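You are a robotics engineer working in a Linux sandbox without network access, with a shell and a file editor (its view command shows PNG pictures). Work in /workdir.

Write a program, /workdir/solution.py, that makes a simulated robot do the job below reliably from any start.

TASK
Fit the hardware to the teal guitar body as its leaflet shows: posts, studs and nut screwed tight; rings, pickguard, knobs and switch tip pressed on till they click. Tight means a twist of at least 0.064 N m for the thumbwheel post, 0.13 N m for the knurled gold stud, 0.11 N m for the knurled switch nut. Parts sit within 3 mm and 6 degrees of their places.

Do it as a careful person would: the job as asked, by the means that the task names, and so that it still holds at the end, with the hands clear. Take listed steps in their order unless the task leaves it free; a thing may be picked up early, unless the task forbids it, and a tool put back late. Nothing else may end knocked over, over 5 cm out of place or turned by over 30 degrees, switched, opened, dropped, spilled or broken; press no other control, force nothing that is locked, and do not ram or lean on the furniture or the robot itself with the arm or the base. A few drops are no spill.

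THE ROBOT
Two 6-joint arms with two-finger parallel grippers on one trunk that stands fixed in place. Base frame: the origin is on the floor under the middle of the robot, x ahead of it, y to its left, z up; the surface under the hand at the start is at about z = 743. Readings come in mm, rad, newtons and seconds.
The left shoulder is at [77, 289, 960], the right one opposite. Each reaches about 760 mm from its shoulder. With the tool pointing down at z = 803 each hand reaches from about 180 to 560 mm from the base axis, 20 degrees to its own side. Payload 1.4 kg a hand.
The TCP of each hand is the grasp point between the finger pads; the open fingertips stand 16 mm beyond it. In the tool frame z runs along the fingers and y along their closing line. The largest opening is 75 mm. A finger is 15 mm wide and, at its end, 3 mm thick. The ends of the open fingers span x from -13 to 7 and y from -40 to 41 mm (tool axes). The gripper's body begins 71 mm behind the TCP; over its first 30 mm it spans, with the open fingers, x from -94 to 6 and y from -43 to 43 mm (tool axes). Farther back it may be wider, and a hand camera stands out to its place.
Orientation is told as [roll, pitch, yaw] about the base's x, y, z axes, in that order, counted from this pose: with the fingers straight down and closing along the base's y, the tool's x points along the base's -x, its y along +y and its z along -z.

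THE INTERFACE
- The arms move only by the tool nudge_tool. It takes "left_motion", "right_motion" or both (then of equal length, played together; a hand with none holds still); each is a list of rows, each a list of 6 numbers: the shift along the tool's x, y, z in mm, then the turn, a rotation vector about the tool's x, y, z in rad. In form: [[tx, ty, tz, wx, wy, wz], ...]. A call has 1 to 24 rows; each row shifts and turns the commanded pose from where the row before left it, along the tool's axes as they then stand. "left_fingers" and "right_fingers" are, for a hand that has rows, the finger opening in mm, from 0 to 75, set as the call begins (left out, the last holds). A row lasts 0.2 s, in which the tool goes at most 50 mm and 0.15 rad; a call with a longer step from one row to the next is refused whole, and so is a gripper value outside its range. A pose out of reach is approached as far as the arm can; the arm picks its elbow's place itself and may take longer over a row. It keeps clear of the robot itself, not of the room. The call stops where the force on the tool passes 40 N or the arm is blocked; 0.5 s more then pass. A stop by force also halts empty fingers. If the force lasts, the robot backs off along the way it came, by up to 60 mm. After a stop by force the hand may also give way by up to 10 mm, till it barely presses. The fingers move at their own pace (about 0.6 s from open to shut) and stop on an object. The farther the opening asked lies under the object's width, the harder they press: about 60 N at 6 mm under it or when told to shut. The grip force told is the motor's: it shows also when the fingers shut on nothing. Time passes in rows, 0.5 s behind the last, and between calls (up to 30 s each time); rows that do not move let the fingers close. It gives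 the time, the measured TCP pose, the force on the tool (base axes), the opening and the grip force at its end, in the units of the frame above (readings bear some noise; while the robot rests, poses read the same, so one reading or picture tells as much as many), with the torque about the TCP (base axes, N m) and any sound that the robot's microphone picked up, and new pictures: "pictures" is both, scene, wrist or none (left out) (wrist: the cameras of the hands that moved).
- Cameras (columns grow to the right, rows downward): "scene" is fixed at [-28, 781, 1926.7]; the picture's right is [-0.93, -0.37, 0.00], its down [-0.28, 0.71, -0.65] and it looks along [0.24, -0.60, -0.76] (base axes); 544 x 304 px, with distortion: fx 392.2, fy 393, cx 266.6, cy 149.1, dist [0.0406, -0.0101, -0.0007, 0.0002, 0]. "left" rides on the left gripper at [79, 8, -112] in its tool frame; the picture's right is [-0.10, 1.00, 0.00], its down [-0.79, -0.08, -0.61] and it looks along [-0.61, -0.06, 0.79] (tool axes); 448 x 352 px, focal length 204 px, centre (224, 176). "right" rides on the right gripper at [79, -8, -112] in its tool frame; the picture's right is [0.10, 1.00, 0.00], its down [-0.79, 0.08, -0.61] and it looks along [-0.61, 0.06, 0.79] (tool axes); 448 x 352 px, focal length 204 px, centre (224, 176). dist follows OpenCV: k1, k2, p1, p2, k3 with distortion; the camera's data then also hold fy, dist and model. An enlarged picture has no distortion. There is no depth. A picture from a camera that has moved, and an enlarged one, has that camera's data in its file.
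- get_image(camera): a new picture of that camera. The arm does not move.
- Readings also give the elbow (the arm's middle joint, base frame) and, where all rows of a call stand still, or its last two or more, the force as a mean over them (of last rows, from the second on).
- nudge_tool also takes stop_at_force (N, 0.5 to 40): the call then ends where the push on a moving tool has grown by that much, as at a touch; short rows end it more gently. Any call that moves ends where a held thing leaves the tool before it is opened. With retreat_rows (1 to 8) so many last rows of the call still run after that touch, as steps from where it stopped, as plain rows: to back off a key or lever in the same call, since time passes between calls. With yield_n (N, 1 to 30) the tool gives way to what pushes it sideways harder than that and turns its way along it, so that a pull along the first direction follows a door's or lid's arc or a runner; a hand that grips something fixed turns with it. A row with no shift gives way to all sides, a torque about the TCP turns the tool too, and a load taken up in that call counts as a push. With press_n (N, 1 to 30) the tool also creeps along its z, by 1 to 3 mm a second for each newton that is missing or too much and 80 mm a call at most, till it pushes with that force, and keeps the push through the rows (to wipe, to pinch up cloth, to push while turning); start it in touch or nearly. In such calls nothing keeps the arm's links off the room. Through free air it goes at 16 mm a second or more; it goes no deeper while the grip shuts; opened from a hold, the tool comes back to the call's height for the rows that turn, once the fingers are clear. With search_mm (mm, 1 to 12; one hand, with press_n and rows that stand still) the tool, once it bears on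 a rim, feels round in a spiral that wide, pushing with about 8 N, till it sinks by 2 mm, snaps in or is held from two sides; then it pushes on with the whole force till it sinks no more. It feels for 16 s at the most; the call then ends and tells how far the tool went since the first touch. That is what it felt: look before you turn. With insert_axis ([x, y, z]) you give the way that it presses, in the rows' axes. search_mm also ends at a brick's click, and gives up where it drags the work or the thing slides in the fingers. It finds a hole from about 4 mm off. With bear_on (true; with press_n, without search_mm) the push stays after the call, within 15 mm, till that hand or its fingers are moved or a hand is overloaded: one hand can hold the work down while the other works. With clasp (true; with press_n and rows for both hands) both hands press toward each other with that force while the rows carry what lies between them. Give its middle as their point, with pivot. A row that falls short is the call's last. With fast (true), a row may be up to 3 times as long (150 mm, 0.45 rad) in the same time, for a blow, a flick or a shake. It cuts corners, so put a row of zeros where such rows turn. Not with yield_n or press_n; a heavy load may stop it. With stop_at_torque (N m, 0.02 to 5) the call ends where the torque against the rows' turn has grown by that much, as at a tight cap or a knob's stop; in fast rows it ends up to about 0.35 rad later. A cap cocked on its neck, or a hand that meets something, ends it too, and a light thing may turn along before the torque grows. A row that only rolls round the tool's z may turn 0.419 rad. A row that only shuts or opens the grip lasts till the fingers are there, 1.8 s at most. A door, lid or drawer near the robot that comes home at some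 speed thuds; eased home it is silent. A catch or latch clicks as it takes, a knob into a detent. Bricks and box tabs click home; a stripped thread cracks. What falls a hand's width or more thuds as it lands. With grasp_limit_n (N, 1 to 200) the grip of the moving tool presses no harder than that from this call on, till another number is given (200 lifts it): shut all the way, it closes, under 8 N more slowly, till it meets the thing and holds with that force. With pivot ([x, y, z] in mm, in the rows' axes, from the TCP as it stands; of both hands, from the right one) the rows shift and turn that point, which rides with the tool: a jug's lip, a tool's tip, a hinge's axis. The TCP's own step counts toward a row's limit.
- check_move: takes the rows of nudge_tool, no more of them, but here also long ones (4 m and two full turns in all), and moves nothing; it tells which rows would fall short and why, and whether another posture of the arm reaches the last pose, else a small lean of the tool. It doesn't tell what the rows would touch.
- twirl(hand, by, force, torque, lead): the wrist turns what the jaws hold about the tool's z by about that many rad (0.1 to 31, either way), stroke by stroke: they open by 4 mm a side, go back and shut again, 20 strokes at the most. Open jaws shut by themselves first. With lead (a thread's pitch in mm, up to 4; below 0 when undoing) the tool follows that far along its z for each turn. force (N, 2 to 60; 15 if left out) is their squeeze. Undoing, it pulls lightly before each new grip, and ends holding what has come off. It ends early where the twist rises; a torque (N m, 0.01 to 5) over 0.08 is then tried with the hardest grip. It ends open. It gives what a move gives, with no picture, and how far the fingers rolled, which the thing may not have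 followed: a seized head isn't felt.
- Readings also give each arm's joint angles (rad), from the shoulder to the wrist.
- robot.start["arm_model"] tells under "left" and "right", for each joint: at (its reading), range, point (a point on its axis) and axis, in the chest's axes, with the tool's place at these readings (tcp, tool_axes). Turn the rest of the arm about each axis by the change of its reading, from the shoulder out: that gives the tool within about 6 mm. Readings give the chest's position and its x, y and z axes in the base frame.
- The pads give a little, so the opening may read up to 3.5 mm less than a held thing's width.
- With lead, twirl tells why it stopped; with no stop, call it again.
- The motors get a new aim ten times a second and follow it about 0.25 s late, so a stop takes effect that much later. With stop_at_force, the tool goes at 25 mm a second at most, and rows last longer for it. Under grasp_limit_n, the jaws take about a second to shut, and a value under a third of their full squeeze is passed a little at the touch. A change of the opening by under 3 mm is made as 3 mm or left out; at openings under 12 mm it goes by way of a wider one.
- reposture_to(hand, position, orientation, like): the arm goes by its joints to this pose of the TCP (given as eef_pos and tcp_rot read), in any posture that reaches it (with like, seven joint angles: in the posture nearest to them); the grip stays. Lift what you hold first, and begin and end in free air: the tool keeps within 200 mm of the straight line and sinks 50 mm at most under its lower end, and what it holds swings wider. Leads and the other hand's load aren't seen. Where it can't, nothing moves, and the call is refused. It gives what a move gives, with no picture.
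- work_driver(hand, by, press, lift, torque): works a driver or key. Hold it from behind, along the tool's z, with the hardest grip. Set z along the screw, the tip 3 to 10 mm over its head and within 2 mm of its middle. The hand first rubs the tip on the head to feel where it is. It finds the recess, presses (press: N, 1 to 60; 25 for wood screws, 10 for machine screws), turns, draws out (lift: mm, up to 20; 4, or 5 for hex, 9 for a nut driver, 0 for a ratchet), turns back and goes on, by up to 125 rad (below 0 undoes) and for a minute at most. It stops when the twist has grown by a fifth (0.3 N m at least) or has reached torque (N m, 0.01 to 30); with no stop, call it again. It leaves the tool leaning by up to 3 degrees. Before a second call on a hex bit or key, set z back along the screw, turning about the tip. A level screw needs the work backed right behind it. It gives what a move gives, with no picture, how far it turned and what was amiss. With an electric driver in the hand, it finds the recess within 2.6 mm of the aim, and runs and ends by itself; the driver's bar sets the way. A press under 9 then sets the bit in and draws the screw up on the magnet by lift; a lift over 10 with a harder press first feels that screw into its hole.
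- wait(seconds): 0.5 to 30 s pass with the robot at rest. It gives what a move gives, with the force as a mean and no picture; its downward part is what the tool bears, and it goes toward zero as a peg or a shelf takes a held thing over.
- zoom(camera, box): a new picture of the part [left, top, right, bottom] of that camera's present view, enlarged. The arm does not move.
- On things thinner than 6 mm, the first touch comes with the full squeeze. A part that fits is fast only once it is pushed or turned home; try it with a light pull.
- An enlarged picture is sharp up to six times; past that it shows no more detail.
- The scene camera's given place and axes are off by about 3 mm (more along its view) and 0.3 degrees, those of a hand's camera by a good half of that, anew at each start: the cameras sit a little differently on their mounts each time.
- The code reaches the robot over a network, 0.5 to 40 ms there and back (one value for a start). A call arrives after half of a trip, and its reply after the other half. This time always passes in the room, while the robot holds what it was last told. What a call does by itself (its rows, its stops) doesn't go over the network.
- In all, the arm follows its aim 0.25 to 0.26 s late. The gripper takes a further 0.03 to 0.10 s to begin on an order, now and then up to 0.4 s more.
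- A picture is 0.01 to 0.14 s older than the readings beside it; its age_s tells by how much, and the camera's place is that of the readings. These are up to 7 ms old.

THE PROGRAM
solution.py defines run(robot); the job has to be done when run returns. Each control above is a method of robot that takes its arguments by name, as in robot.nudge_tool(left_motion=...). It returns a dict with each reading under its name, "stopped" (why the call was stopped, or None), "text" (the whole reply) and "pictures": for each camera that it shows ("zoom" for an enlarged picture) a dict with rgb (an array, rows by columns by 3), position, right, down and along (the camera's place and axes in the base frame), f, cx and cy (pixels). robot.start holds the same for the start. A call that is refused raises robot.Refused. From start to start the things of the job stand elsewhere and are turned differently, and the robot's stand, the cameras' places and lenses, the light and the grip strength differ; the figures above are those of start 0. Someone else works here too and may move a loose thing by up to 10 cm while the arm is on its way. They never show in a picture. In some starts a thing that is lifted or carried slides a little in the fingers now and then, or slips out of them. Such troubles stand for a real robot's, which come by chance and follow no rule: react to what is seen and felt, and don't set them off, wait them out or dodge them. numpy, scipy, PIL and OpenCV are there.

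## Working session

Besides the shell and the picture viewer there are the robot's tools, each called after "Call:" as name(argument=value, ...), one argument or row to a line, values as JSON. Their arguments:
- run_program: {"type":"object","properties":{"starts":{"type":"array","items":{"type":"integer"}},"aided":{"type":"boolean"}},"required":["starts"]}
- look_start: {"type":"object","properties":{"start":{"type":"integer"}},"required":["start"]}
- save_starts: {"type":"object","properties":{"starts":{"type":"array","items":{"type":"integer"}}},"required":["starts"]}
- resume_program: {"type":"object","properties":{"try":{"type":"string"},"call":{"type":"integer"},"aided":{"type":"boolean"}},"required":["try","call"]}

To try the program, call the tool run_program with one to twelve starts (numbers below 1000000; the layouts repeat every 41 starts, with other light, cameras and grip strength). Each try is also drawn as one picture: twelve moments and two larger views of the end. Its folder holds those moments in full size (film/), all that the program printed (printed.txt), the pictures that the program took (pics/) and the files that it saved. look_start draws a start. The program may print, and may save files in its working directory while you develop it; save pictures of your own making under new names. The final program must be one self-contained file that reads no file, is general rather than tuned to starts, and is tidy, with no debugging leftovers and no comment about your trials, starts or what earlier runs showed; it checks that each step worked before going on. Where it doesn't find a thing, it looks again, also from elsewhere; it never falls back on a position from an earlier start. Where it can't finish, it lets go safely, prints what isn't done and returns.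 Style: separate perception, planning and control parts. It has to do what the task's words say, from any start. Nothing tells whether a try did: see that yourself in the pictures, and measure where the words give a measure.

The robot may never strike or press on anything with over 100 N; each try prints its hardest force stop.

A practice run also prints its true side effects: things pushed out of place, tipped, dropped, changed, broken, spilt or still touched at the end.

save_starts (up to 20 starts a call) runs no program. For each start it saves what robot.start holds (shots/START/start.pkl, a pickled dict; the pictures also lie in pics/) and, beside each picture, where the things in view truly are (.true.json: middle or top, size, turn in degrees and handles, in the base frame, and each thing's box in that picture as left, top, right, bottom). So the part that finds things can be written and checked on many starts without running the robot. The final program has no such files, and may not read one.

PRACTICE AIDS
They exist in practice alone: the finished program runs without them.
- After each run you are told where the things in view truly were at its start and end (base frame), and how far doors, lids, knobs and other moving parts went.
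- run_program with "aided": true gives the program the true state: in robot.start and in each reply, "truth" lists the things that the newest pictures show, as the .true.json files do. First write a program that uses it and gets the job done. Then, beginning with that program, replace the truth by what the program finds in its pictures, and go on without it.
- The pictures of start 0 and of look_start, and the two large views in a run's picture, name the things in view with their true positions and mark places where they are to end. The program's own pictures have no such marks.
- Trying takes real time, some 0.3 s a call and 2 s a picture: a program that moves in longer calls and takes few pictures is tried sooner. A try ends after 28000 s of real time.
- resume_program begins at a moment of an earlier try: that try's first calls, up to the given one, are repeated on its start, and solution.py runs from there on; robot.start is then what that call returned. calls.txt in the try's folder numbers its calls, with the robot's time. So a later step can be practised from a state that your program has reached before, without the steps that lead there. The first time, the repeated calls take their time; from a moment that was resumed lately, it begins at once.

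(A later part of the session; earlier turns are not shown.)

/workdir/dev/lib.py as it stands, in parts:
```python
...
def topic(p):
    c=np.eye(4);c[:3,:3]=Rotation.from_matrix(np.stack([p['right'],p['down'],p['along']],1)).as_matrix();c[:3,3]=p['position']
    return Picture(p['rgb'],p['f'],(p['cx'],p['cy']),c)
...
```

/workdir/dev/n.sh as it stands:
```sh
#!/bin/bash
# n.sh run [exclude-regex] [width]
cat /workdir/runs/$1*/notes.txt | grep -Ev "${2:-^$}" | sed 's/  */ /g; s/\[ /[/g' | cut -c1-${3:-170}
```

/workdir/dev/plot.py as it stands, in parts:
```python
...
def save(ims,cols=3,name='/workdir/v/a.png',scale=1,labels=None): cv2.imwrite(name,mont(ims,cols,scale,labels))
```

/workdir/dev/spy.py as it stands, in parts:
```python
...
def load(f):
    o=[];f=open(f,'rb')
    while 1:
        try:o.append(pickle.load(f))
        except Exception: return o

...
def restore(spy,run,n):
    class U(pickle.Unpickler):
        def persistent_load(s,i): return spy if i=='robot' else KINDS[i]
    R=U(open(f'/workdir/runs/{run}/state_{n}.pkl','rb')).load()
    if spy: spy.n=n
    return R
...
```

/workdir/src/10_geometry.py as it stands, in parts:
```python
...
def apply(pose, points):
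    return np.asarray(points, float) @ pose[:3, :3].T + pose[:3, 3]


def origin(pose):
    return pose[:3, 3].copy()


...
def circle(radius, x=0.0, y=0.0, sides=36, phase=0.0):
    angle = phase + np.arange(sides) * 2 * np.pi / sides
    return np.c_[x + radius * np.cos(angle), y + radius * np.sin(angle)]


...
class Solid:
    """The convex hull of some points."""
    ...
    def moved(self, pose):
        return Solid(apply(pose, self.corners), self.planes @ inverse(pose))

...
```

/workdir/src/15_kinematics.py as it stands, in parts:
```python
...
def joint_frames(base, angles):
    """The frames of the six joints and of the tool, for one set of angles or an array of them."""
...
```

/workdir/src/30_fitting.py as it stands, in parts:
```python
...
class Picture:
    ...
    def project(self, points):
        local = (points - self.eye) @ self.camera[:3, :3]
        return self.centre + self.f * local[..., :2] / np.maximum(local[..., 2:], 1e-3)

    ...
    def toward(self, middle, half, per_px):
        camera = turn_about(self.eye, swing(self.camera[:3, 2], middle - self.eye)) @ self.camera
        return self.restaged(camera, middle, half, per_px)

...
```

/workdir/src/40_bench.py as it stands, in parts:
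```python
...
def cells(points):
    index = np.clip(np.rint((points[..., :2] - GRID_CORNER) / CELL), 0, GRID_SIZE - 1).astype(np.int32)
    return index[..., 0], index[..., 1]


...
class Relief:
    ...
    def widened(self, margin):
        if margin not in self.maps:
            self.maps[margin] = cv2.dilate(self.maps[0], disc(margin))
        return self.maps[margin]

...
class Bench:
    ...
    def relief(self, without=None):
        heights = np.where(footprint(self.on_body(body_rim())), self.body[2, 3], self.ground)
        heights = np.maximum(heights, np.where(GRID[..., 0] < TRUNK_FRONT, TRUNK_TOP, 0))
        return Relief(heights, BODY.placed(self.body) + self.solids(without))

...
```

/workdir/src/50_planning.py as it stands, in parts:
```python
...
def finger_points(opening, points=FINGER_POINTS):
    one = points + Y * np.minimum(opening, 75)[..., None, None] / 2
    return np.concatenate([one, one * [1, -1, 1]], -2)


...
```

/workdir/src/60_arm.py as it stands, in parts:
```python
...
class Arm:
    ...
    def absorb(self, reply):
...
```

Call:
run_program(
  starts=[4,5,10,13,16,18,19],
  aided=true,
)

```text
start 4: the program ran to its end; ended at 201 s after 193 calls; force stops 0; side effects: none; picture: runs/021_start4/film.png
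truly, at the start (base frame, mm): cream humbucker middle [276.0, -596.0, 751.0], turned -176.0 degrees; silver humbucker middle [275.0, -392.0, 751.0], turned 87.0 degrees; black humbucker middle [299.0, -502.0, 751.0], turned -56.0 degrees; saddle bridge middle [320.0, 284.0, 746.0], turned 73.0 degrees; gold tailpiece middle [558.0, 189.0, 747.0], turned 101.0 degrees; round switch plate middle [646.0, -556.0, 741.0], turned 149.0 degrees; thumbwheel post middle [478.0, 159.0, 755.0], turned 27.0 degrees; knurled gold stud middle [392.0, 362.0, 753.0], turned 88.0 degrees; knurled gold stud middle [334.0, 201.0, 753.0], turned 66.0 degrees; pickup ring middle [428.0, -428.0, 744.0], turned -97.0 degrees; pickup ring middle [433.0, -511.0, 744.0], turned -85.0 degrees; pickup ring middle [394.0, -587.0, 744.0], turned 101.0 degrees; cream pickguard middle [545.0, -467.0, 755.0], turned -90.0 degrees; amber volume knob middle [759.0, 118.0, 748.0], turned -143.0 degrees; amber volume knob middle [524.0, 301.0, 748.0], turned -159.0 degrees; black tone knob middle [321.0, 346.0, 748.0], turned 8.0 degrees
truly, at the end (base frame, mm): cream humbucker middle [276.0, -596.0, 751.0], turned -176.0 degrees; silver humbucker middle [275.0, -392.0, 751.0], turned 87.0 degrees; black humbucker middle [299.0, -502.0, 751.0], turned -56.0 degrees; saddle bridge middle [320.0, 284.0, 746.0], turned 73.0 degrees; gold tailpiece middle [420.0, -26.0, 792.0], turned 90.0 degrees; round switch plate middle [646.0, -556.0, 741.0], turned 149.0 degrees; thumbwheel post middle [604.0, 105.0, 755.0], turned 96.0 degrees; thumbwheel post middle [478.0, 159.0, 755.0], turned 27.0 degrees; knurled gold stud middle [392.0, 362.0, 753.0], turned 88.0 degrees; knurled gold stud middle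 [461.0, -26.0, 795.0], turned 51.0 degrees; pickup ring middle [428.0, -428.0, 744.0], turned -97.0 degrees; pickup ring middle [433.0, -511.0, 744.0], turned -85.0 degrees; pickup ring middle [394.0, -587.0, 744.0], turned 101.0 degrees; cream pickguard middle [545.0, -467.0, 755.0], turned -90.0 degrees; amber volume knob middle [759.0, 118.0, 748.0], turned -143.0 degrees; amber volume knob middle [524.0, 301.0, 748.0], turned -159.0 degrees

start 5: the program ran to its end; ended at 278 s after 274 calls; force stops 0; side effects: none; picture: runs/021_start5/film.png
truly, at the start (base frame, mm): cream humbucker middle [264.0, -410.0, 751.0], turned -88.0 degrees; silver humbucker middle [229.0, -262.0, 751.0], turned -99.0 degrees; black humbucker middle [232.0, -336.0, 751.0], turned -101.0 degrees; saddle bridge middle [534.0, 341.0, 746.0], turned 4.0 degrees; gold tailpiece middle [661.0, 331.0, 747.0], turned 17.0 degrees; round switch plate middle [623.0, -274.0, 741.0], turned -34.0 degrees; thumbwheel post middle [468.0, 333.0, 755.0], turned -131.0 degrees; thumbwheel post middle [265.0, 500.0, 755.0], turned 126.0 degrees; knurled gold stud middle [423.0, 355.0, 753.0], turned 34.0 degrees; knurled gold stud middle [301.0, 445.0, 753.0], turned -105.0 degrees; pickup ring middle [335.0, -260.0, 744.0], turned -91.0 degrees; pickup ring middle [361.0, -350.0, 744.0], turned -179.0 degrees; pickup ring middle [395.0, -461.0, 744.0], turned -77.0 degrees; cream pickguard middle [486.0, -315.0, 755.0], turned -90.0 degrees; amber volume knob middle [211.0, 309.0, 748.0], turned 98.0 degrees; amber volume knob middle [213.0, 454.0, 748.0], turned -161.0 degrees
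truly, at the end (base frame, mm): cream humbucker middle [264.0, -410.0, 751.0], turned -88.0 degrees; silver humbucker middle [229.0, -262.0, 751.0], turned -99.0 degrees; black humbucker middle [232.0, -336.0, 751.0], turned -101.0 degrees; saddle bridge middle [371.0, 76.0, 803.0], turned -90.0 degrees; gold tailpiece middle [661.0, 331.0, 747.0], turned 17.0 degrees; round switch plate middle [623.0, -274.0, 741.0], turned -34.0 degrees; thumbwheel post middle [333.0, 76.0, 795.0], turned -10.0 degrees; thumbwheel post middle [407.0, 76.0, 794.0], turned -173.0 degrees; knurled gold stud middle [423.0, 355.0, 753.0], turned 34.0 degrees; knurled gold stud middle [301.0, 445.0, 753.0], turned -105.0 degrees; pickup ring middle [335.0, -260.0, 744.0], turned -91.0 degrees; pickup ring middle [361.0, -350.0, 744.0], turned -179.0 degrees; pickup ring middle [395.0, -461.0, 744.0], turned -77.0 degrees; cream pickguard middle [486.0, -315.0, 755.0], turned -90.0 degrees; amber volume knob middle [211.0, 309.0, 748.0], turned 98.0 degrees; amber volume knob middle [213.0, 454.0, 748.0], turned -161.0 degrees

start 10: the program ran to its end; ended at 254 s after 235 calls; force stops 0; side effects: none; picture: runs/021_start10/film.png
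truly, at the start (base frame, mm): cream humbucker middle [239.0, -530.0, 751.0], turned 32.0 degrees; silver humbucker middle [231.0, -369.0, 751.0], turned -102.0 degrees; black humbucker middle [261.0, -433.0, 751.0], turned 94.0 degrees; saddle bridge middle [312.0, 171.0, 746.0], turned 101.0 degrees; gold tailpiece middle [524.0, 216.0, 747.0], turned -6.0 degrees; round switch plate middle [307.0, -515.0, 741.0], turned 175.0 degrees; thumbwheel post middle [584.0, 283.0, 755.0], turned 44.0 degrees; knurled gold stud middle [476.0, 167.0, 753.0], turned 29.0 degrees; knurled gold stud middle [460.0, 218.0, 753.0], turned -27.0 degrees; pickup ring middle [364.0, -380.0, 744.0], turned -88.0 degrees; pickup ring middle [391.0, -447.0, 744.0], turned -90.0 degrees; pickup ring middle [648.0, -383.0, 744.0], turned 168.0 degrees; cream pickguard middle [494.0, -411.0, 755.0], turned -95.0 degrees; amber volume knob middle [623.0, 181.0, 748.0], turned 137.0 degrees; amber volume knob middle [473.0, 329.0, 748.0], turned -137.0 degrees; black tone knob middle [421.0, 420.0, 748.0], turned 74.0 degrees
truly, at the end (base frame, mm): cream humbucker middle [239.0, -530.0, 751.0], turned 32.0 degrees; silver humbucker middle [369.0, -125.0, 784.0], turned -90.0 degrees; black humbucker middle [370.0, -70.0, 784.0], turned 90.0 degrees; saddle bridge middle [312.0, 171.0, 746.0], turned 101.0 degrees; gold tailpiece middle [524.0, 216.0, 747.0], turned -6.0 degrees; round switch plate middle [307.0, -515.0, 741.0], turned 175.0 degrees; thumbwheel post middle [572.0, 218.0, 755.0], turned 121.0 degrees; thumbwheel post middle [584.0, 283.0, 755.0], turned 44.0 degrees; knurled gold stud middle [476.0, 167.0, 753.0], turned 29.0 degrees; knurled gold stud middle [460.0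, 218.0, 753.0], turned -27.0 degrees; pickup ring middle [364.0, -380.0, 744.0], turned -88.0 degrees; pickup ring middle [391.0, -447.0, 744.0], turned -90.0 degrees; pickup ring middle [385.0, -535.0, 744.0], turned 89.0 degrees; cream pickguard middle [494.0, -411.0, 755.0], turned -95.0 degrees; amber volume knob middle [623.0, 181.0, 748.0], turned 137.0 degrees; amber volume knob middle [473.0, 329.0, 748.0], turned -137.0 degrees

start 13: the program ran to its end; ended at 156 s after 147 calls; force stops 0; side effects: eg knob is still touched; picture: runs/021_start13/film.png
truly, at the start (base frame, mm): cream humbucker middle [684.0, -343.0, 751.0], turned -154.0 degrees; silver humbucker middle [272.0, -403.0, 751.0], turned -123.0 degrees; black humbucker middle [230.0, -523.0, 751.0], turned 151.0 degrees; saddle bridge middle [478.0, 215.0, 746.0], turned -37.0 degrees; gold tailpiece middle [585.0, 198.0, 747.0], turned 95.0 degrees; round switch plate middle [540.0, -382.0, 741.0], turned -53.0 degrees; thumbwheel post middle [381.0, 392.0, 755.0], turned 88.0 degrees; thumbwheel post middle [558.0, 304.0, 755.0], turned -63.0 degrees; knurled gold stud middle [484.0, 366.0, 753.0], turned 39.0 degrees; pickup ring middle [381.0, -372.0, 744.0], turned -102.0 degrees; pickup ring middle [375.0, -446.0, 744.0], turned -90.0 degrees; pickup ring middle [415.0, -537.0, 744.0], turned 38.0 degrees; cream pickguard middle [485.0, -415.0, 755.0], turned -91.0 degrees; amber volume knob middle [490.0, 302.0, 748.0], turned -67.0 degrees; amber volume knob middle [259.0, 395.0, 748.0], turned 119.0 degrees; black tone knob middle [564.0, 245.0, 748.0], turned -18.0 degrees
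truly, at the end (base frame, mm): cream humbucker middle [684.0, -343.0, 751.0], turned -154.0 degrees; silver humbucker middle [272.0, -403.0, 751.0], turned -123.0 degrees; black humbucker middle [230.0, -523.0, 751.0], turned 151.0 degrees; saddle bridge middle [478.0, 215.0, 746.0], turned -37.0 degrees; gold tailpiece middle [585.0, 198.0, 747.0], turned 95.0 degrees; round switch plate middle [540.0, -382.0, 741.0], turned -53.0 degrees; thumbwheel post middle [381.0, 392.0, 755.0], turned 88.0 degrees; thumbwheel post middle [558.0, 304.0, 755.0], turned -63.0 degrees; knurled gold stud middle [484.0, 366.0, 753.0], turned 39.0 degrees; knurled gold stud middle [182.0, 193.0, 753.0], turned -18.0 degrees; pickup ring middle [381.0, -372.0, 744.0], turned -102.0 degrees; pickup ring middle [375.0, -446.0, 744.0], turned -90.0 degrees; pickup ring middle [415.0, -537.0, 744.0], turned 38.0 degrees; cream pickguard middle [485.0, -415.0, 755.0], turned -91.0 degrees; amber volume knob middle [490.0, 302.0, 748.0], turned -67.0 degrees; amber volume knob middle [259.0, 395.0, 748.0], turned 119.0 degrees

start 16: the program ran to its end; ended at 88 s after 102 calls; force stops 0; side effects: none; picture: runs/021_start16/film.png
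truly, at the start (base frame, mm): cream humbucker middle [436.0, -504.0, 751.0], turned -176.0 degrees; silver humbucker middle [273.0, -388.0, 751.0], turned -159.0 degrees; black humbucker middle [275.0, -497.0, 751.0], turned 168.0 degrees; saddle bridge middle [742.0, 247.0, 746.0], turned -29.0 degrees; gold tailpiece middle [562.0, 290.0, 747.0], turned 0.0 degrees; round switch plate middle [684.0, -297.0, 741.0], turned 106.0 degrees; thumbwheel post middle [265.0, 436.0, 755.0], turned 176.0 degrees; thumbwheel post middle [378.0, 384.0, 755.0], turned -40.0 degrees; knurled gold stud middle [502.0, 221.0, 753.0], turned 144.0 degrees; knurled gold stud middle [615.0, 262.0, 753.0], turned -28.0 degrees; pickup ring middle [411.0, -313.0, 744.0], turned -88.0 degrees; pickup ring middle [384.0, -393.0, 744.0], turned 65.0 degrees; pickup ring middle [646.0, -443.0, 744.0], turned -79.0 degrees; cream pickguard middle [539.0, -398.0, 755.0], turned -87.0 degrees; amber volume knob middle [508.0, 357.0, 748.0], turned -130.0 degrees; amber volume knob middle [320.0, 403.0, 748.0], turned -131.0 degrees
truly, at the end (base frame, mm): cream humbucker middle [436.0, -504.0, 751.0], turned -176.0 degrees; silver humbucker middle [273.0, -388.0, 751.0], turned -159.0 degrees; black humbucker middle [275.0, -497.0, 751.0], turned 168.0 degrees; saddle bridge middle [742.0, 247.0, 746.0], turned -29.0 degrees; gold tailpiece middle [562.0, 290.0, 747.0], turned 0.0 degrees; round switch plate middle [684.0, -297.0, 741.0], turned 106.0 degrees; thumbwheel post middle [265.0, 436.0, 755.0], turned 176.0 degrees; thumbwheel post middle [378.0, 384.0, 755.0], turned -40.0 degrees; knurled gold stud middle [502.0, 221.0, 753.0], turned 144.0 degrees; knurled gold stud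 middle [615.0, 262.0, 753.0], turned -28.0 degrees; pickup ring middle [411.0, -313.0, 744.0], turned -88.0 degrees; pickup ring middle [384.0, -393.0, 744.0], turned 65.0 degrees; pickup ring middle [646.0, -443.0, 744.0], turned -79.0 degrees; cream pickguard middle [539.0, -398.0, 755.0], turned -87.0 degrees; amber volume knob middle [508.0, 357.0, 748.0], turned -130.0 degrees; amber volume knob middle [320.0, 403.0, 748.0], turned -131.0 degrees

start 18: the program ran to its end; ended at 322 s after 335 calls; force stops 0; side effects: none; picture: runs/021_start18/film.png
truly, at the start (base frame, mm): cream humbucker middle [318.0, -496.0, 751.0], turned -96.0 degrees; silver humbucker middle [332.0, -412.0, 751.0], turned -97.0 degrees; black humbucker middle [450.0, -423.0, 751.0], turned -108.0 degrees; saddle bridge middle [542.0, 202.0, 746.0], turned -46.0 degrees; gold tailpiece middle [426.0, 369.0, 747.0], turned 58.0 degrees; round switch plate middle [610.0, -410.0, 741.0], turned 14.0 degrees; thumbwheel post middle [374.0, 184.0, 755.0], turned 36.0 degrees; thumbwheel post middle [531.0, 290.0, 755.0], turned 69.0 degrees; knurled gold stud middle [587.0, 123.0, 753.0], turned 145.0 degrees; knurled gold stud middle [676.0, 117.0, 753.0], turned 47.0 degrees; pickup ring middle [741.0, -440.0, 744.0], turned 88.0 degrees; pickup ring middle [430.0, -495.0, 744.0], turned -84.0 degrees; pickup ring middle [435.0, -593.0, 744.0], turned 144.0 degrees; cream pickguard middle [536.0, -465.0, 755.0], turned -90.0 degrees; amber volume knob middle [312.0, 251.0, 748.0], turned -171.0 degrees; amber volume knob middle [638.0, 287.0, 748.0], turned -156.0 degrees
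truly, at the end (base frame, mm): cream humbucker middle [420.0, -232.0, 784.0], turned -90.0 degrees; silver humbucker middle [332.0, -412.0, 751.0], turned -97.0 degrees; black humbucker middle [450.0, -423.0, 751.0], turned -108.0 degrees; saddle bridge middle [542.0, 202.0, 746.0], turned -46.0 degrees; gold tailpiece middle [426.0, 369.0, 747.0], turned 58.0 degrees; round switch plate middle [610.0, -410.0, 741.0], turned 14.0 degrees; thumbwheel post middle [374.0, 184.0, 755.0], turned 36.0 degrees; thumbwheel post middle [531.0, 290.0, 755.0], turned 69.0 degrees; knurled gold stud middle [587.0, 123.0, 753.0], turned 145.0 degrees; knurled gold stud middle [676.0, 117.0, 753.0], turned 47.0 degrees; pickup ring middle [420.0, -232.0, 789.0], turned 90.0 degrees; pickup ring middle [430.0, -495.0, 744.0], turned -84.0 degrees; pickup ring middle [435.0, -593.0, 744.0], turned 144.0 degrees; cream pickguard middle [348.0, -206.0, 793.0], turned -90.0 degrees; amber volume knob middle [312.0, 251.0, 748.0], turned -171.0 degrees; amber volume knob middle [638.0, 287.0, 748.0], turned -156.0 degrees

start 19: the program ran to its end; ended at 205 s after 224 calls; force stops 0; side effects: eg switch tip is still touched; picture: runs/021_start19/film.png
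truly, at the start (base frame, mm): cream humbucker middle [296.0, -617.0, 751.0], turned -31.0 degrees; silver humbucker middle [293.0, -471.0, 751.0], turned -96.0 degrees; black humbucker middle [271.0, -536.0, 751.0], turned -99.0 degrees; saddle bridge middle [552.0, 164.0, 746.0], turned 1.0 degrees; gold tailpiece middle [736.0, 65.0, 747.0], turned 124.0 degrees; round switch plate middle [598.0, -653.0, 741.0], turned -162.0 degrees; thumbwheel post middle [383.0, 236.0, 755.0], turned -75.0 degrees; thumbwheel post middle [458.0, 296.0, 755.0], turned -22.0 degrees; knurled gold stud middle [499.0, 160.0, 753.0], turned -88.0 degrees; knurled gold stud middle [551.0, 274.0, 753.0], turned 72.0 degrees; pickup ring middle [685.0, -575.0, 744.0], turned 120.0 degrees; pickup ring middle [405.0, -502.0, 744.0], turned -135.0 degrees; pickup ring middle [431.0, -628.0, 744.0], turned -114.0 degrees; cream pickguard middle [536.0, -515.0, 755.0], turned -90.0 degrees; amber volume knob middle [690.0, 170.0, 748.0], turned -23.0 degrees; amber volume knob middle [319.0, 312.0, 748.0], turned 108.0 degrees
truly, at the end (base frame, mm): cream humbucker middle [296.0, -617.0, 751.0], turned -31.0 degrees; silver humbucker middle [293.0, -471.0, 751.0], turned -96.0 degrees; black humbucker middle [271.0, -536.0, 751.0], turned -99.0 degrees; saddle bridge middle [552.0, 164.0, 746.0], turned 1.0 degrees; gold tailpiece middle [736.0, 65.0, 747.0], turned 124.0 degrees; round switch plate middle [598.0, -653.0, 741.0], turned -162.0 degrees; thumbwheel post middle [383.0, 236.0, 755.0], turned -75.0 degrees; knurled gold stud middle [499.0, 160.0, 753.0], turned -88.0 degrees; knurled gold stud middle [551.0, 274.0, 753.0], turned 72.0 degrees; pickup ring middle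 [685.0, -575.0, 744.0], turned 120.0 degrees; pickup ring middle [405.0, -502.0, 744.0], turned -135.0 degrees; pickup ring middle [431.0, -628.0, 744.0], turned -114.0 degrees; cream pickguard middle [536.0, -515.0, 755.0], turned -90.0 degrees; amber volume knob middle [690.0, 170.0, 748.0], turned -23.0 degrees; amber volume knob middle [319.0, 312.0, 748.0], turned 108.0 degrees; black tone knob middle [258.0, 119.0, 748.0], turned 49.0 degrees
```

```bash
cd /workdir; for s in 4 5 10 13 16 18 19; do echo "--- $s"; dev/n.sh 021_start$s 'xxx' 150 | grep -E 'missing|=====|MISSED|lib\.|Error|real|File "/workdir/src' ; done
```

```text
--- 4
[103 91s] missing []
[103 91s] ===== 2 tailpiece
[155 166s] ===== 3 gold stud
 File "/workdir/src/80_skills.py", line 170, in screw
 File "/workdir/src/50_planning.py", line 235, in turning_range
lib.Trouble: the left hand has no room to turn the gold stud
[193 201s] real 360 cpu 40 {'zoom': (112, 83), 'reposture_to': (2, 1), 'nudge_tool': (71, 191), 'get_image': (8, 8)}
--- 5
[104 94s] missing []
[104 94s] ===== 0 thumbwheel post
[149 162s] ===== 1 thumbwheel post
[187 203s] ===== 5 bridge
[274 278s] real 454 cpu 40 {'zoom': (145, 96), 'reposture_to': (2, 3), 'nudge_tool': (119, 274), 'get_image': (8, 8)}
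--- 10
[103 92s] missing []
[103 92s] ===== 6 black humbucker
[150 162s] ===== 7 silver humbucker
[216 219s] ===== 9 pickup ring
 File "/workdir/src/80_skills.py", line 22, in approach
 File "/workdir/src/70_survey.py", line 16, in travel
 File "/workdir/src/70_survey.py", line 29, in move
 File "/workdir/src/60_arm.py", line 158, in follow
 File "/workdir/src/60_arm.py", line 139, in play
lib.Stopped: the right arm: stopped in row 20 (right hand): the arm was blocked; the commanded pose is now the measured one
[235 254s] real 444 cpu 40 {'zoom': (128, 96), 'reposture_to': (2, 1), 'nudge_tool': (97, 254), 'get_image': (8, 10)}
--- 13
[103 90s] missing []
[103 90s] ===== 13 black knob
 File "/workdir/src/80_skills.py", line 140, in press
 File "/workdir/src/60_arm.py", line 203, in push
 File "/workdir/src/60_arm.py", line 139, in play
lib.Stopped: the left arm: left hand out of reach, approached as far as the arm can
[147 156s] real 314 cpu 36 {'zoom': (92, 64), 'reposture_to': (2, 1), 'nudge_tool': (45, 167), 'get_image': (8, 7)}
--- 16
[102 88s] missing []
[102 88s] ===== 17 switch plate
 File "/workdir/src/50_planning.py", line 136, in next_move
lib.Trouble: the hands have no way to move the switch plate
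[102 88s] real 242 cpu 66 {'zoom': (70, 51), 'reposture_to': (2, 1), 'nudge_tool': (22, 74), 'get_image': (8, 9)}
--- 18
[103 89s] missing []
[103 89s] ===== 8 cream humbucker
[148 155s] ===== 11 pickup ring
[235 244s] ===== 12 pickguard
[268 275s] MISSED
[287 284s] MISSED
[335 322s] real 532 cpu 43 {'zoom': (181, 108), 'reposture_to': (2, 1), 'nudge_tool': (144, 334), 'get_image': (8, 10)}
--- 19
[103 92s] missing []
[103 92s] ===== 19 switch tip
[154 174s] MISSED
[168 181s] MISSED
[188 189s] MISSED
[194 192s] MISSED
[214 201s] MISSED
[224 205s] MISSED
 File "/workdir/src/80_skills.py", line 133, in insert
 File "/workdir/src/80_skills.py", line 129, in enter
lib.Trouble: the switch tip does not go in
[224 205s] real 404 cpu 39 {'zoom': (126, 89), 'reposture_to': (2, 1), 'nudge_tool': (88, 222), 'get_image': (8, 9)}
```

```bash
cd /workdir; cat > dev/m.sh <<'EOF'
#!/bin/bash
# m.sh run include-regex [from] [to] [width]
cat /workdir/runs/$1/notes.txt | awk -v a=${3:-0} -v b=${4:-99999} '{n=substr($1,2)+0; if(substr($1,1,1)=="[")m=n; if(m>=a&&m<=b)print}' | grep -E "$2" | sed -E 's/ +/ /g; s/\[ /[/g; s/([0-9]\.[0-9])[0-9]/\1/g; s/\.0\b//g' | cut -c1-${5:-150}
EOF
chmod +x dev/m.sh; dev/m.sh 021_start18 ' at |pressed|>>|====|plan|VIEW|\(\[|closed' 103 | sed 's/ F .*//'; echo; dev/m.sh 021_start13 ' at |pressed|>>|====|plan|VIEW|\(\[|closed' 103 | sed 's/ F .*//'
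```

```text
[103 89s] ===== 8 cream humbucker
[103 89s] plan cream humbucker n 1 total 0 pick 0 put 0 right tilt 0 -0 from [304.1 -503.8 752.5] to 0 [410.6 -232.7 774] mins [inf 0] [20.1 0. ]
[105 117s] plan cream humbucker n 1 total 0 pick 0 put 0 right tilt 0 -0 from [302.7 -501.9 751.9] to 0 [410.6 -232.7 774] mins [inf 0] [20.1 0. ]
[113 124s] closed 36.3 37 [0.1 -0.4 0]
[118 129s] at [0.7 -3.2 23.3 0.6 0.2 -0.2]
[121 131s] at [0.9 0.5 12.9 0.1 -0.2 0.2]
[125 132s] at [0.2 -0.6 14.5 -0.1 -0 -0]
[128 134s] at [0 0.6 7.5 1.4 0.2 -0]
[131 135s] at [-0 0.6 1.4 0.2 -0.1 0.1]
[132 137s] pressed 4 [-1 -0 5.9] [] [-0 0.9 -0.1 0 -0.1 0.1]
[135 138s] at [-0 0.5 1.3 0 -0.1 0.1 ]
[139 141s] at [-0 0.7 1.4 0.6 -0 0]
[139 141s] [([420, -232, 784], 0, -90, [773, 796]), ([332, -412, 751], 0, -97, [740, 763]), ([450, -423, 751], 0, -108, [740, 763])]
[140 146s] VIEW
[142 146s] at [0.4 0.6 1.7 0.5 0 0.1]
[143 150s] VIEW
[145 150s] at [-0.2 0.8 1.7 0.4 0 0]
[146 155s] VIEW
[148 155s] at [-0.6 0.3 1.9 0.6 -0.1 0]
[148 155s] ===== 11 pickup ring
[148 155s] plan pickup ring n 79 total 18.8 pick 4.8 put 14 right tilt 0.7 0.7 from [728.2 -444.8 749.7] to 0 [408.8 -233.3 786.4 ] mins [inf 4.8] [in
[151 165s] plan pickup ring n 79 total 21.3 pick 5.4 put 3.7 right tilt 0.8 0.7 from [736.3 -447.5 752.3 ] to 76 [618. -510. 742] mins [inf 5.4] [inf 
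[162 173s] closed 44.5 46 [2.2 -0.6 0.7 ]
[171 183s] plan pickup ring n 79 total 7.8 pick 1.7 put 6.1 right tilt 0.5 0.5 from [620.4 -512.8 750.3] to 0 [408.8 -233.3 786.4 ] mins [inf 1.6] [in
[173 187s] plan pickup ring n 79 total 8 pick 1.9 put 6.1 right tilt 0.5 0.5 from [623.8 -512.9 750] to 0 [408.8 -233.3 786.4 ] mins [inf 1.6] [inf 0.
[180 193s] closed 44.5 46 [1.1 -0.2 0.3]
[186 203s] at [0 1.4 20.7 0.3 -0.2 0.1]
[189 204s] at [-0. 1.8 12.5 0 -0.1 0.1]
[196 208s] at [0.4 -0.4 11.2 -0.3 -0.4 -0.2]
[199 209s] at [-0 1.7 5.4 0.4 -0.2 -0.2]
[202 210s] at [0 -0.2 1.6 -0.1 -0 -0.1]
[203 212s] pressed 4 [-1.6 -0 6.9] [] [0 0.2 0.9 -0 -0 -0]
[206 214s] at [0 -0.3 1.6 -0.2 -0 -0]
[207 216s] pressed 10 [0 0.2 12.2] [] [0.2 1 -0.2 0 -0.1 -0. ]
[210 217s] at [0 -0.3 1.5 -0.2 -0 0]
[211 220s] pressed 16 [0.8 0.1 15.6 ] [] [0.3 2.7 -1.2 0.4 -0.1 0.1]
[214 221s] at [0 -0.3 1.5 -0.2 -0 -0]
[215 223s] >> nudge_tool {'heard': 'snap'}
[215 223s] pressed 22 [0.4 0.5 20.3] ['snap'] [-0.1 6.1 -5.1 1 -0.1 0.1]
[218 224s] at [0 0.2 0.3 -0.2 -0.1 0]
[219 226s] pressed 28 [2.3 0.6 22.8] ['snap'] [-0 8.3 -9 1.6 -0.1 0.1]
[222 228s] at [0 0.1 0.4 -0.3 -0 0. ]
[226 231s] at [0 0.1 0.5 0 -0.2 -0]
[226 231s] [([420, -232, 789], 0, 90, [785, 793]), ([430, -495, 744], 0, -84, [740, 748]), ([435, -593, 744], 0, 144, [740, 748])]
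[227 235s] VIEW
[229 235s] at [0.3 0 0.5 0.6 0 -0]
[230 240s] VIEW
[232 240s] at [0 0.3 1 0.6 -0 0]
[233 244s] VIEW
[235 244s] at [-0.1 -0.1 0.7 0.5 -0 -0.1]
[235 244s] ===== 12 pickguard
[235 244s] plan pickguard n 1 total 1.1 pick 0.2 put 0.9 right tilt 0.1 0 from [526.3 -473.9 762.2] to 0 [337.8 -207 791.3] mins [inf 0.2] [5.5 0.7]
[238 254s] plan pickguard n 1 total 1.1 pick 0.2 put 0.9 right tilt 0 0 from [523.7 -470.8 760.6] to 0 [337.8 -207 791.3] mins [inf 0.1] [5.5 0.7]
[244 259s] closed 37.6 38.1 [-0.8 0 1.8]
[249 266s] at [1 1 17.7 0 -0.1 0]
[252 267s] at [-0.8 0.3 10.3 0 -0 0.2]
[261 272s] at [-1.1 2 8.7 0.2 0 0]
[265 274s] at [-0 0.9 7.6 -0 -0.2 -0]
[268 275s] at [-0.2 -0 4.2 -0.6 -0.1 0. ]
[271 276s] at [0.1 -0.8 7.9 -0.4 -0.1 -0]
[275 278s] at [0.1 0.9 8.8 -0 -0 -0.1]
[284 283s] at [-0.4 1.4 8.1 0 0.2 0.1]
[287 284s] at [-0.3 -0.2 4.3 -0.7 0.1 0.1]
[290 286s] at [0.8 -2.2 10.4 -0.2 -0.2 0]
[296 288s] at [-0.6 1.7 8.6 0.4 0.3 -0.1]
[299 290s] at [-0.2 -0.2 4 -0.4 0.2 -0.1 ]
[302 291s] at [-0.5 0.3 3.5 -0.2 0.2 -0]
[303 293s] pressed 4 [0.7 -0.2 5.9] ['snap'] [-0.4 -0.1 3 -0.2 0.2 -0]
[306 295s] at [-0.6 0.3 3.7 -0.1 0.5 -0]
[307 297s] pressed 10 [-0.9 -0.3 11.4] ['snap'] [0.1 -0.8 2.2 -0.3 0.3 0]
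[310 298s] at [-0.5 0.3 3.4 -0 0.7 0]
[311 300s] pressed 16 [-0.1 0.1 15] ['snap'] [-0.2 -1.1 1.7 -0.3 0.4 0.1]
[314 302s] at [-0.5 0.3 3.2 0 0.6 0.1]
[315 304s] >> nudge_tool {'heard': 'snap'}
[315 304s] pressed 22 [-0.1 0.5 19.6] ['snap', 'snap'] [0.1 -1.8 0.2 -0.4 0.5 0]
[318 305s] at [-0.6 -0 2 0.1 0.7 0.1]
[319 307s] pressed 28 [-0.8 -0.1 24.3] ['snap', 'snap'] [0.7 -4.9 -3.4 -0.9 0.3 0]
[322 309s] at [-0.6 -0 2 0.2 0.7 0.1]
[326 312s] at [-0.7 0 3.1 0.3 1 0.1]
[326 312s] [([348, -206, 793], 0, -90, [791, 794])]
[327 313s] VIEW
[329 313s] at [-0.6 -0.2 2.8 1.4 1 0.2]
[330 318s] VIEW
[332 318s] at [0 -0.6 1.6 1.7 -1.2 -0.7]
[333 322s] VIEW
[335 322s] at [1.1 1.1 3.2 -1.1 -1.5 0.4]

[103 90s] ===== 13 black knob
[103 90s] plan black knob n 1 total 0.6 pick 0.5 put 0.1 left tilt -0.1 -0 from [572.6 235.6 748.8] to 0 [292.8 -4.7 789.9] mins [0.2 inf] [0. 0.]
[107 124s] plan black knob n 1 total 0.7 pick 0.5 put 0.1 left tilt -0 -0 from [572.4 235.5 748.9] to 0 [292.8 -4.7 789.9] mins [0.2 inf] [0. 0.]
[113 129s] closed 23.5 25 [-0.2 -0.1 -0]
[118 136s] at [-0.6 0.3 22.6 -0.5 -0 0.1]
[121 137s] at [-0.2 1.6 14.5 0.2 0 0.1]
[124 138s] at [0.8 -0.8 13.7 -0. 0.4 -3.2 ]
[127 139s] at [-0.5 0.3 6.8 0.5 1.1 -3.2]
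[130 140s] at [-0 0.2 1.4 0.3 0 -0.1]
[131 143s] pressed 4 [0 -1 6.6] [] [-0.5 0.5 1. 0.3 0 -0]
[134 144s] at [0 0.4 1.5 0.3 -0.1 -0]
[135 146s] pressed 10 [0.4 -1.1 11.4] [] [-0.4 0.1 0.8 0.3 0 -0]
[138 147s] at [0.1 0.4 1.4 0.3 -0 -0.1]
[139 150s] >> nudge_tool {'heard': 'snap'}
[139 150s] pressed 16 [-0.9 0.5 16.1] ['snap'] [-1.1 0.2 -0.3 0.2 0.3 -0.1]
[142 151s] at [0 0.1 0.2 0.2 0.1 -0.2]
[143 153s] pressed 22 [-0 -1 24] ['snap'] [-3.2 1.1 -2.5 0.2 0.6 -0.2]
[146 154s] at [0 0.1 0.3 0.2 -0 -0.2]
[147 156s] >> nudge_tool {'left hand out of reach, approached as far as the arm can': "row 6 (row 6: the arm would meet the robot's body; short by 12 
```

```bash
cd /workdir; P=' at |pressed|>>|====|\(\[|closed'; dev/m.sh 021_start19 "$P|plan|down" 103 200| sed 's/ F .*//'; echo; dev/m.sh 021_start10 "$P|plan" 150 | sed 's/ F .*//' | cut -c1-140;  echo; dev/m.sh 021_start5 "$P" 187 | sed 's/ F .*//'; echo; dev/m.sh 021_start4 "$P" 103 | sed 's/ F .*//' ; dev/m.sh 021_start16 "plan|plate" 90
```

```text
[103 92s] ===== 19 switch tip
[103 92s] plan switch tip n 89 total 6.4 pick 0.8 put 0.4 left tilt 0.3 0.3 from [565.8 80.3 751.8] to 54 [434. -30. 785.4] mins [0.7 3.2] [inf 0.7]
[106 126s] plan switch tip n 89 total 6.3 pick 0.7 put 0.4 left tilt 0.3 0.3 from [565.7 81.3 749.7 ] to 54 [434. -30. 785.4] mins [0.7 3.3] [inf 0.7]
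[118 136s] closed 9.2 10.1 [0.4 0.1 0.3]
[124 143s] down [-1.7 1 -1 0.6 0.9 0] [-2.5 28.9 3.6 -5.8 1.2 0.8] [8 13.7 12.9 4 7.8 7.6]
[127 146s] plan switch tip n 1 total 0.7 pick 0 put 0.7 right tilt -0 -0 from [431.6 -28.6 795.7] to 0 [499.6 -342.9 801.4] mins [0 0. ] [inf 0.7]
[131 157s] plan switch tip n 1 total 0.7 pick 0 put 0.7 right tilt 0 -0 from [437 -31.1 800.9] to 0 [499.6 -342.9 801.4] mins [0.1 0. ] [inf 0.7]
[140 164s] closed 9.2 10.1 [0.8 0.7 0]
[145 170s] at [-0.9 0.8 21.6 -0.1 0.4 0]
[148 171s] at [0.3 0.7 16. 0 -0.1 0.1]
[151 172s] at [0.5 0.6 14.5 -0. 0 0.9]
[154 174s] at [0.5 0.6 14.6 -0 0 0.9]
[157 175s] at [-0 0.3 14.6 -0 -0 -0]
[165 179s] at [0.4 0.6 14.5 -0.4 -0 0.8]
[168 181s] at [0.4 0.6 14.5 -0.5 -0 0.8]
[171 182s] at [-0.1 0.2 14.6 -0 -0.4 0.1]
[175 183s] at [0.1 0 14.6 -0.1 -0.4 0.4 ]
[178 184s] at [0.1 0 14.6 -0.1 -0.3 1.3]
[185 188s] at [0.8 0.1 14.2 -0.4 0 5.6]
[188 189s] at [0.9 -1.1 12.1 -0.9 0 5.6]
[191 191s] at [1 0.2 15 0.1 0.1 -0.1]
[194 192s] at [0.9 -1.3 12.4 -0.3 0.3 -0.1]
[197 193s] at [0.8 -1.3 12.9 -0.1 -0.1 -0]

[150 162s] at [-0.5 -0.1 0.7 0 0.5 -0.1]
[150 162s] ===== 7 silver humbucker
[150 162s] plan silver humbucker n 1 total 0.1 pick 0 put 0.1 right tilt -0.1 -0 from [233.4 -376.3 749.7] to 0 [366.6 -121.2 774.4] mins [i
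[153 169s] plan silver humbucker n 1 total 0.1 pick 0 put 0.1 right tilt -0 -0 from [229.4 -373.6 750] to 0 [366.6 -121.2 774.4] mins [inf 0
[160 174s] closed 36.4 37 [0.3 0.1 -0.1]
[165 181s] at [2.6 -3 24.9 0.1 -0.9 -0.2]
[168 182s] at [-0.4 0 15.3 0.4 0.2 -0.1]
[176 186s] at [0.7 -1.8 14.4 -0.4 -0.1 0.3]
[184 191s] at [0.4 -0.4 15.7 0.2 -0 -0]
[193 197s] at [0.1 -0.8 15 0.1 0.1 0]
[196 198s] at [-0.6 0.5 7.5 0.8 0.4 0]
[199 199s] at [0.6 0.3 0.7 -0 -0.2 -0]
[200 202s] pressed 4 [1.2 0.1 5.7] [] [0.7 -0.1 0.1 -0.1 -0.2 -0]
[203 203s] at [0.5 0.3 0.7 -0.1 -0.2 -0]
[207 206s] at [0.5 0.3 0.2 0.3 0.1 -0]
[207 206s] [([239, -530, 751], 0, 32, [740, 763]), ([369, -125, 784], 0, -90, [773, 796]), ([370, -70, 784], 0, 90, [773, 796])]
[210 210s] at [0.3 0.5 0.4 0.3 0.2 -0]
[213 214s] at [0.6 0.4 0.4 0.2 0.3 -0.1]
[216 219s] at [0.7 1. 0.2 -0 0 -0]
[216 219s] ===== 9 pickup ring
[216 219s] plan pickup ring n 133 total 13.2 pick 3 put 3.7 right tilt 0.5 0.5 from [650.9 -381.5 746.5] to 100 [388. -540. 741.9] mins [inf
[219 229s] plan pickup ring n 133 total 13.2 pick 3 put 3.7 right tilt 0.5 0.5 from [651.7 -379.5 748.1] to 100 [388. -540. 741.9] mins [inf
[224 234s] closed 8.4 10 [-4.2 0.8 1.2]
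[234 249s] plan pickup ring n 1 total 1.7 pick 1 put 0.7 right tilt -0 -0 from [386.2 -539.6 747.2] to 0 [365.4 -66.3 786.4] mins [inf 1] [0
[235 254s] >> nudge_tool {'stopped': 'stopped in row 20 (right hand): the arm was blocked; the commanded pose is now the measured one', 'the

[187 203s] at [-0 0.2 2.5 -0 -0 -0.6]
[187 203s] [([333, 76, 795], 0, -10, [780, 810]), ([407, 76, 794], 0, -173, [779, 809])]
[187 203s] ===== 5 bridge
[195 218s] closed 12.9 14 [-0.4 -0.2 1.1]
[200 225s] at [0.5 0.1 26 -0.1 0.5 0]
[203 226s] at [0.8 -1 14.4 -0.5 0.3 -0. ]
[211 231s] at [0.9 0.1 15.3 -0 0.4 -0]
[221 237s] at [0.6 0.1 15.8 -0.2 0 -0]
[231 243s] at [0.3 0.1 15.3 -0.1 0.2 0]
[241 250s] at [0.3 0.1 15.3 -0.2 0.2 0]
[251 256s] at [0.4 0.1 15.3 -0.1 0.2 0]
[254 257s] at [-0.6 -1.3 7.7 -0.8 0.7 0]
[257 258s] at [0.2 -0.1 4.8 -0.6 -0 -0. ]
[258 261s] pressed 4 [0.4 0. 5.9] [] [-0 -0.7 3.3 -0.5 -0 -0]
[261 262s] at [0.2 -0.2 4.5 -0.8 -0.2 -0]
[265 265s] at [-0.1 -3.2 6.4 2.7 1.4 0.2]
[265 265s] [([371, 76, 803], 0, -90, [796, 809])]
[268 269s] at [1.3 -1.5 5.1 2.2 0.2 -0.9]
[271 274s] at [-0.1 0.1 4 -0 -0 -0.2]
[274 278s] at [-0 0.7 3.7 -0.2 0 0]

[103 91s] ===== 2 tailpiece
[114 131s] closed 17.2 17 [-1.5 0.1 0.2]
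[119 137s] at [2.2 3.2 9.1 0 -0.1 -0.1]
[122 138s] at [0.8 2.1 4.8 0.2 -0.1 0]
[132 144s] at [-0.2 -0.3 4.7 -0.6 0.2 0.1]
[135 146s] at [0.1 0.1 1 -0 0 0.1]
[138 147s] at [0.2 0 0.8 -0 -0 -0]
[139 149s] pressed 4 [0.8 -0.4 6.9] [] [0.4 -0.1 0.2 -0 -0.1 -0]
[142 151s] at [0.1 -0 0.7 0.2 -0 -0]
[146 154s] at [0.3 0.1 1.2 0.1 0.1 0]
[146 154s] [([420, -26, 792], 0, 90, [785, 799])]
[149 157s] at [0.2 -0 0.7 0.3 -1 0.3]
[152 162s] at [0.2 -0.2 0.5 0 0.3 -0]
[155 166s] at [0.5 -0.7 1.5 -1 0.4 0.4]
[155 166s] ===== 3 gold stud
[164 179s] closed 17.4 19.2 [-0.1 0.6 0.3]
[170 187s] at [1.6 0.7 25.1 -0.1 -0.4 -0]
[173 188s] at [-1 1.9 14.4 0.2 0 -0]
[179 191s] at [0.4 -0.3 14.3 -0.3 -0.4 -0.6 ]
[182 193s] at [0.5 -0.1 6.9 0 0.3 -0.4]
[185 194s] at [0.5 -0.1 6.9 0 0.3 -0.3]
[186 196s] pressed 4 [0.7 -1.1 6.8] [] [0.1 0.5 5.3 0 0 -0.1]
[189 197s] at [0.1 0.2 6.9 -0.4 -0.4 -0.5]
[193 201s] at [0.3 0.1 6.6 -0.6 -0.8 -0.4]
[193 201s] [([392, 362, 753], 0, 88, [740, 766]), ([461, -26, 795], 0, 51, [782, 808])]
[102 88s] assigned switch plate 1 [689.6 -284.2 741.4] 0
[102 88s] ===== 17 switch plate
[102 88s] plan switch plate n 77 total inf pick inf put inf left tilt -3.1 3.1 from [689.6 -284.2 741.4] to 0 [510.5 -181.7 785.9] mins [inf inf] [12.
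 File "/workdir/src/50_planning.py", line 136, in next_move
lib.Trouble: the hands have no way to move the switch plate
```

```bash
cd /workdir; python3 - <<'EOF'
import cv2,glob
f=sorted(glob.glob('runs/021_start10/film/*'));print(f[-4:])
im=cv2.imread('runs/021_start10/film.png');print(im.shape)
cv2.imwrite('v/a.png',cv2.resize(im[-im.shape[0]*2//5:],None,fx=.8,fy=.8,interpolation=cv2.INTER_AREA))
EOF
```

```text
['runs/021_start10/film/08_170s.png', 'runs/021_start10/film/09_190s.png', 'runs/021_start10/film/10_229s.png', 'runs/021_start10/film/11_254s.png']
(1000, 1280, 3)
```

View /workdir/v/a.png

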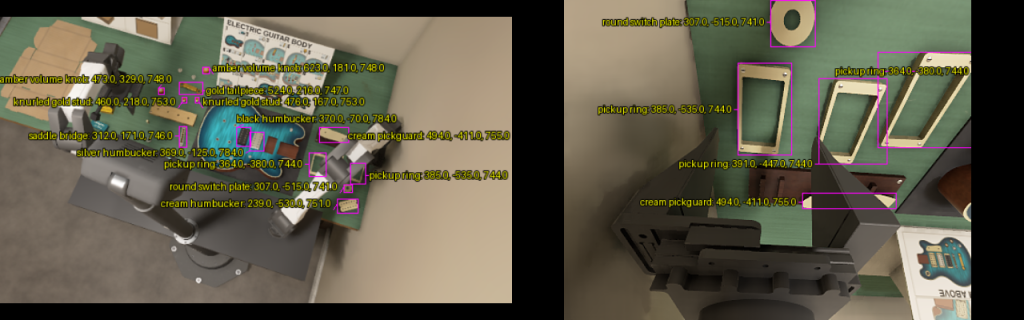

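```bash
cd /workdir/dev; cat > d42.py <<'EOF'
from spy import *; from plot import *
C=load('../runs/021_start10/calls.pkl');n,name,kw,dt,r=C[-1]
print({k:v for k,v in r.items() if k!='truth' and not k.startswith(('left','chest'))},len(kw['right_motion']))
print(np.array(kw['right_motion'])[[0,5,10,14,16,18,19,20]])
ims=[]
for st,n in ((10,216),(16,102)):
    R=restore(None,f'021_start{st}',n);b=R.bench;h=b.relief().widened(0)-b.table
    im=cv2.applyColorMap(np.uint8(np.clip(h*3,0,255)),cv2.COLORMAP_TURBO)
    if st==10:
        a=R.right;a.absorb(r);print(a.angles)
        for s in apply(a.tool,np.vstack([BULK_POINTS,finger_points(75)])): cv2.circle(im,tuple(int(v) for v in cells(s)[::-1]),0,(255,255,255),-1)
    ims.append(np.ascontiguousarray(im[:50:-1,-160:60:-1]))
save(ims,2)
EOF
python3 d42.py
```

```text
{'stopped': 'stopped in row 20 (right hand): the arm was blocked; the commanded pose is now the measured one', 't': 253.7, 'right_eef_pos': [381.6, -532.0, 810.7], 'right_tcp_rot': [-0.014, -0.007, -0.126], 'right_contact_force': [0.2, 0.5, -0.6], 'right_mean force': [-4.53, 4.43, 1.25], 'right_moment': [-0.01, -0.02, -0.03], 'right_opening': 75.0, 'right_finger_force': 0.0, 'right_joint angles': [-0.572, 0.757, 0.0, 1.464, 0.908, 1.58, -0.449], 'right_elbow': [229.0, -408.9, 1152.0], "right joints allow a turn about the tool's z of": [2.618, -1.571], 'the right forearm leant on something, up to 14 N': '', 'stops so far': 1, 'stopped in row 20 (right hand)': 'the arm was blocked; the commanded pose is now the measured one'} 21
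[[  4.51  -0.24  -9.18  -0.01   0.04  -0.07]
 [  4.14  -1.58  -9.54  -0.01   0.03  -0.07]
 [  6.31   0.39 -10.56  -0.02   0.03  -0.07]
 [-18.95  -8.12  21.58   0.01  -0.    -0.1 ]
 [-10.09  -6.81  16.46   0.     0.    -0.07]
 [  0.     0.     0.    -0.     0.     0.  ]
 [  0.    -0.     0.    -0.    -0.    -0.  ]
 [  0.    -0.     0.    -0.    -0.    -0.  ]]
[-0.54  0.75  1.46  0.91 -0.04  0.55]
```

View /workdir/v/a.png

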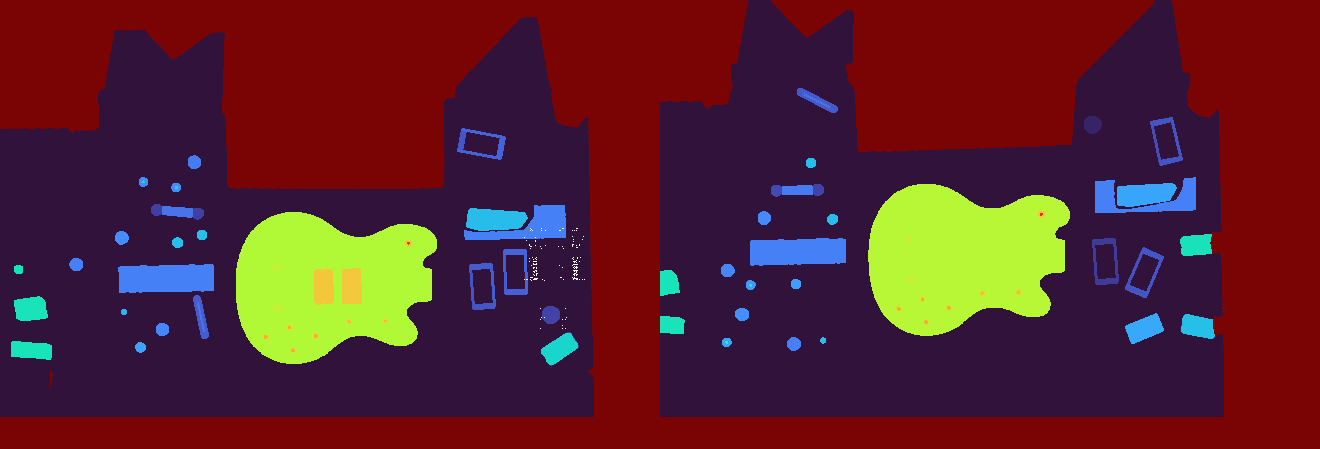

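```bash
cd /workdir/dev; cat > d43.py <<'EOF'
from spy import *; from plot import *
ims=[]
class Rb: pass
W=Solid([(x,y,z) for x in(-88,32) for y in(-32,32) for z in(44,104)]);W2=Solid([(x,y,z) for x in(-34,34) for y in(-42,42) for z in(-34,44)])
for st in (0,5,10):
    r=Rb();r.start=pickle.load(open(f'../shots/{st}/start.pkl','rb'));p=topic(r.start['pictures']['scene'])
    for side in('left','right'):
        a=Arm(r,side);F=joint_frames(a.base,a.angles);q=p.toward(origin(F[4]),190,0.95);im=np.ascontiguousarray(q.rgb[...,::-1])
        for s,c in((W.moved(F[3]),(0,0,255)),(W2.moved(F[3]),(255,0,255))): cv2.polylines(im,[cv2.convexHull(np.int32(q.project(s.corners)))],1,c)
        for u in q.project(apply(a.tool,BULK_POINTS)): cv2.circle(im,tuple(map(int,u)),1,(0,255,255),-1)
        ims.append(im)
save(ims[::2]+ims[1::2],3)
EOF
python3 d43.py
```

```text
(no output)
```

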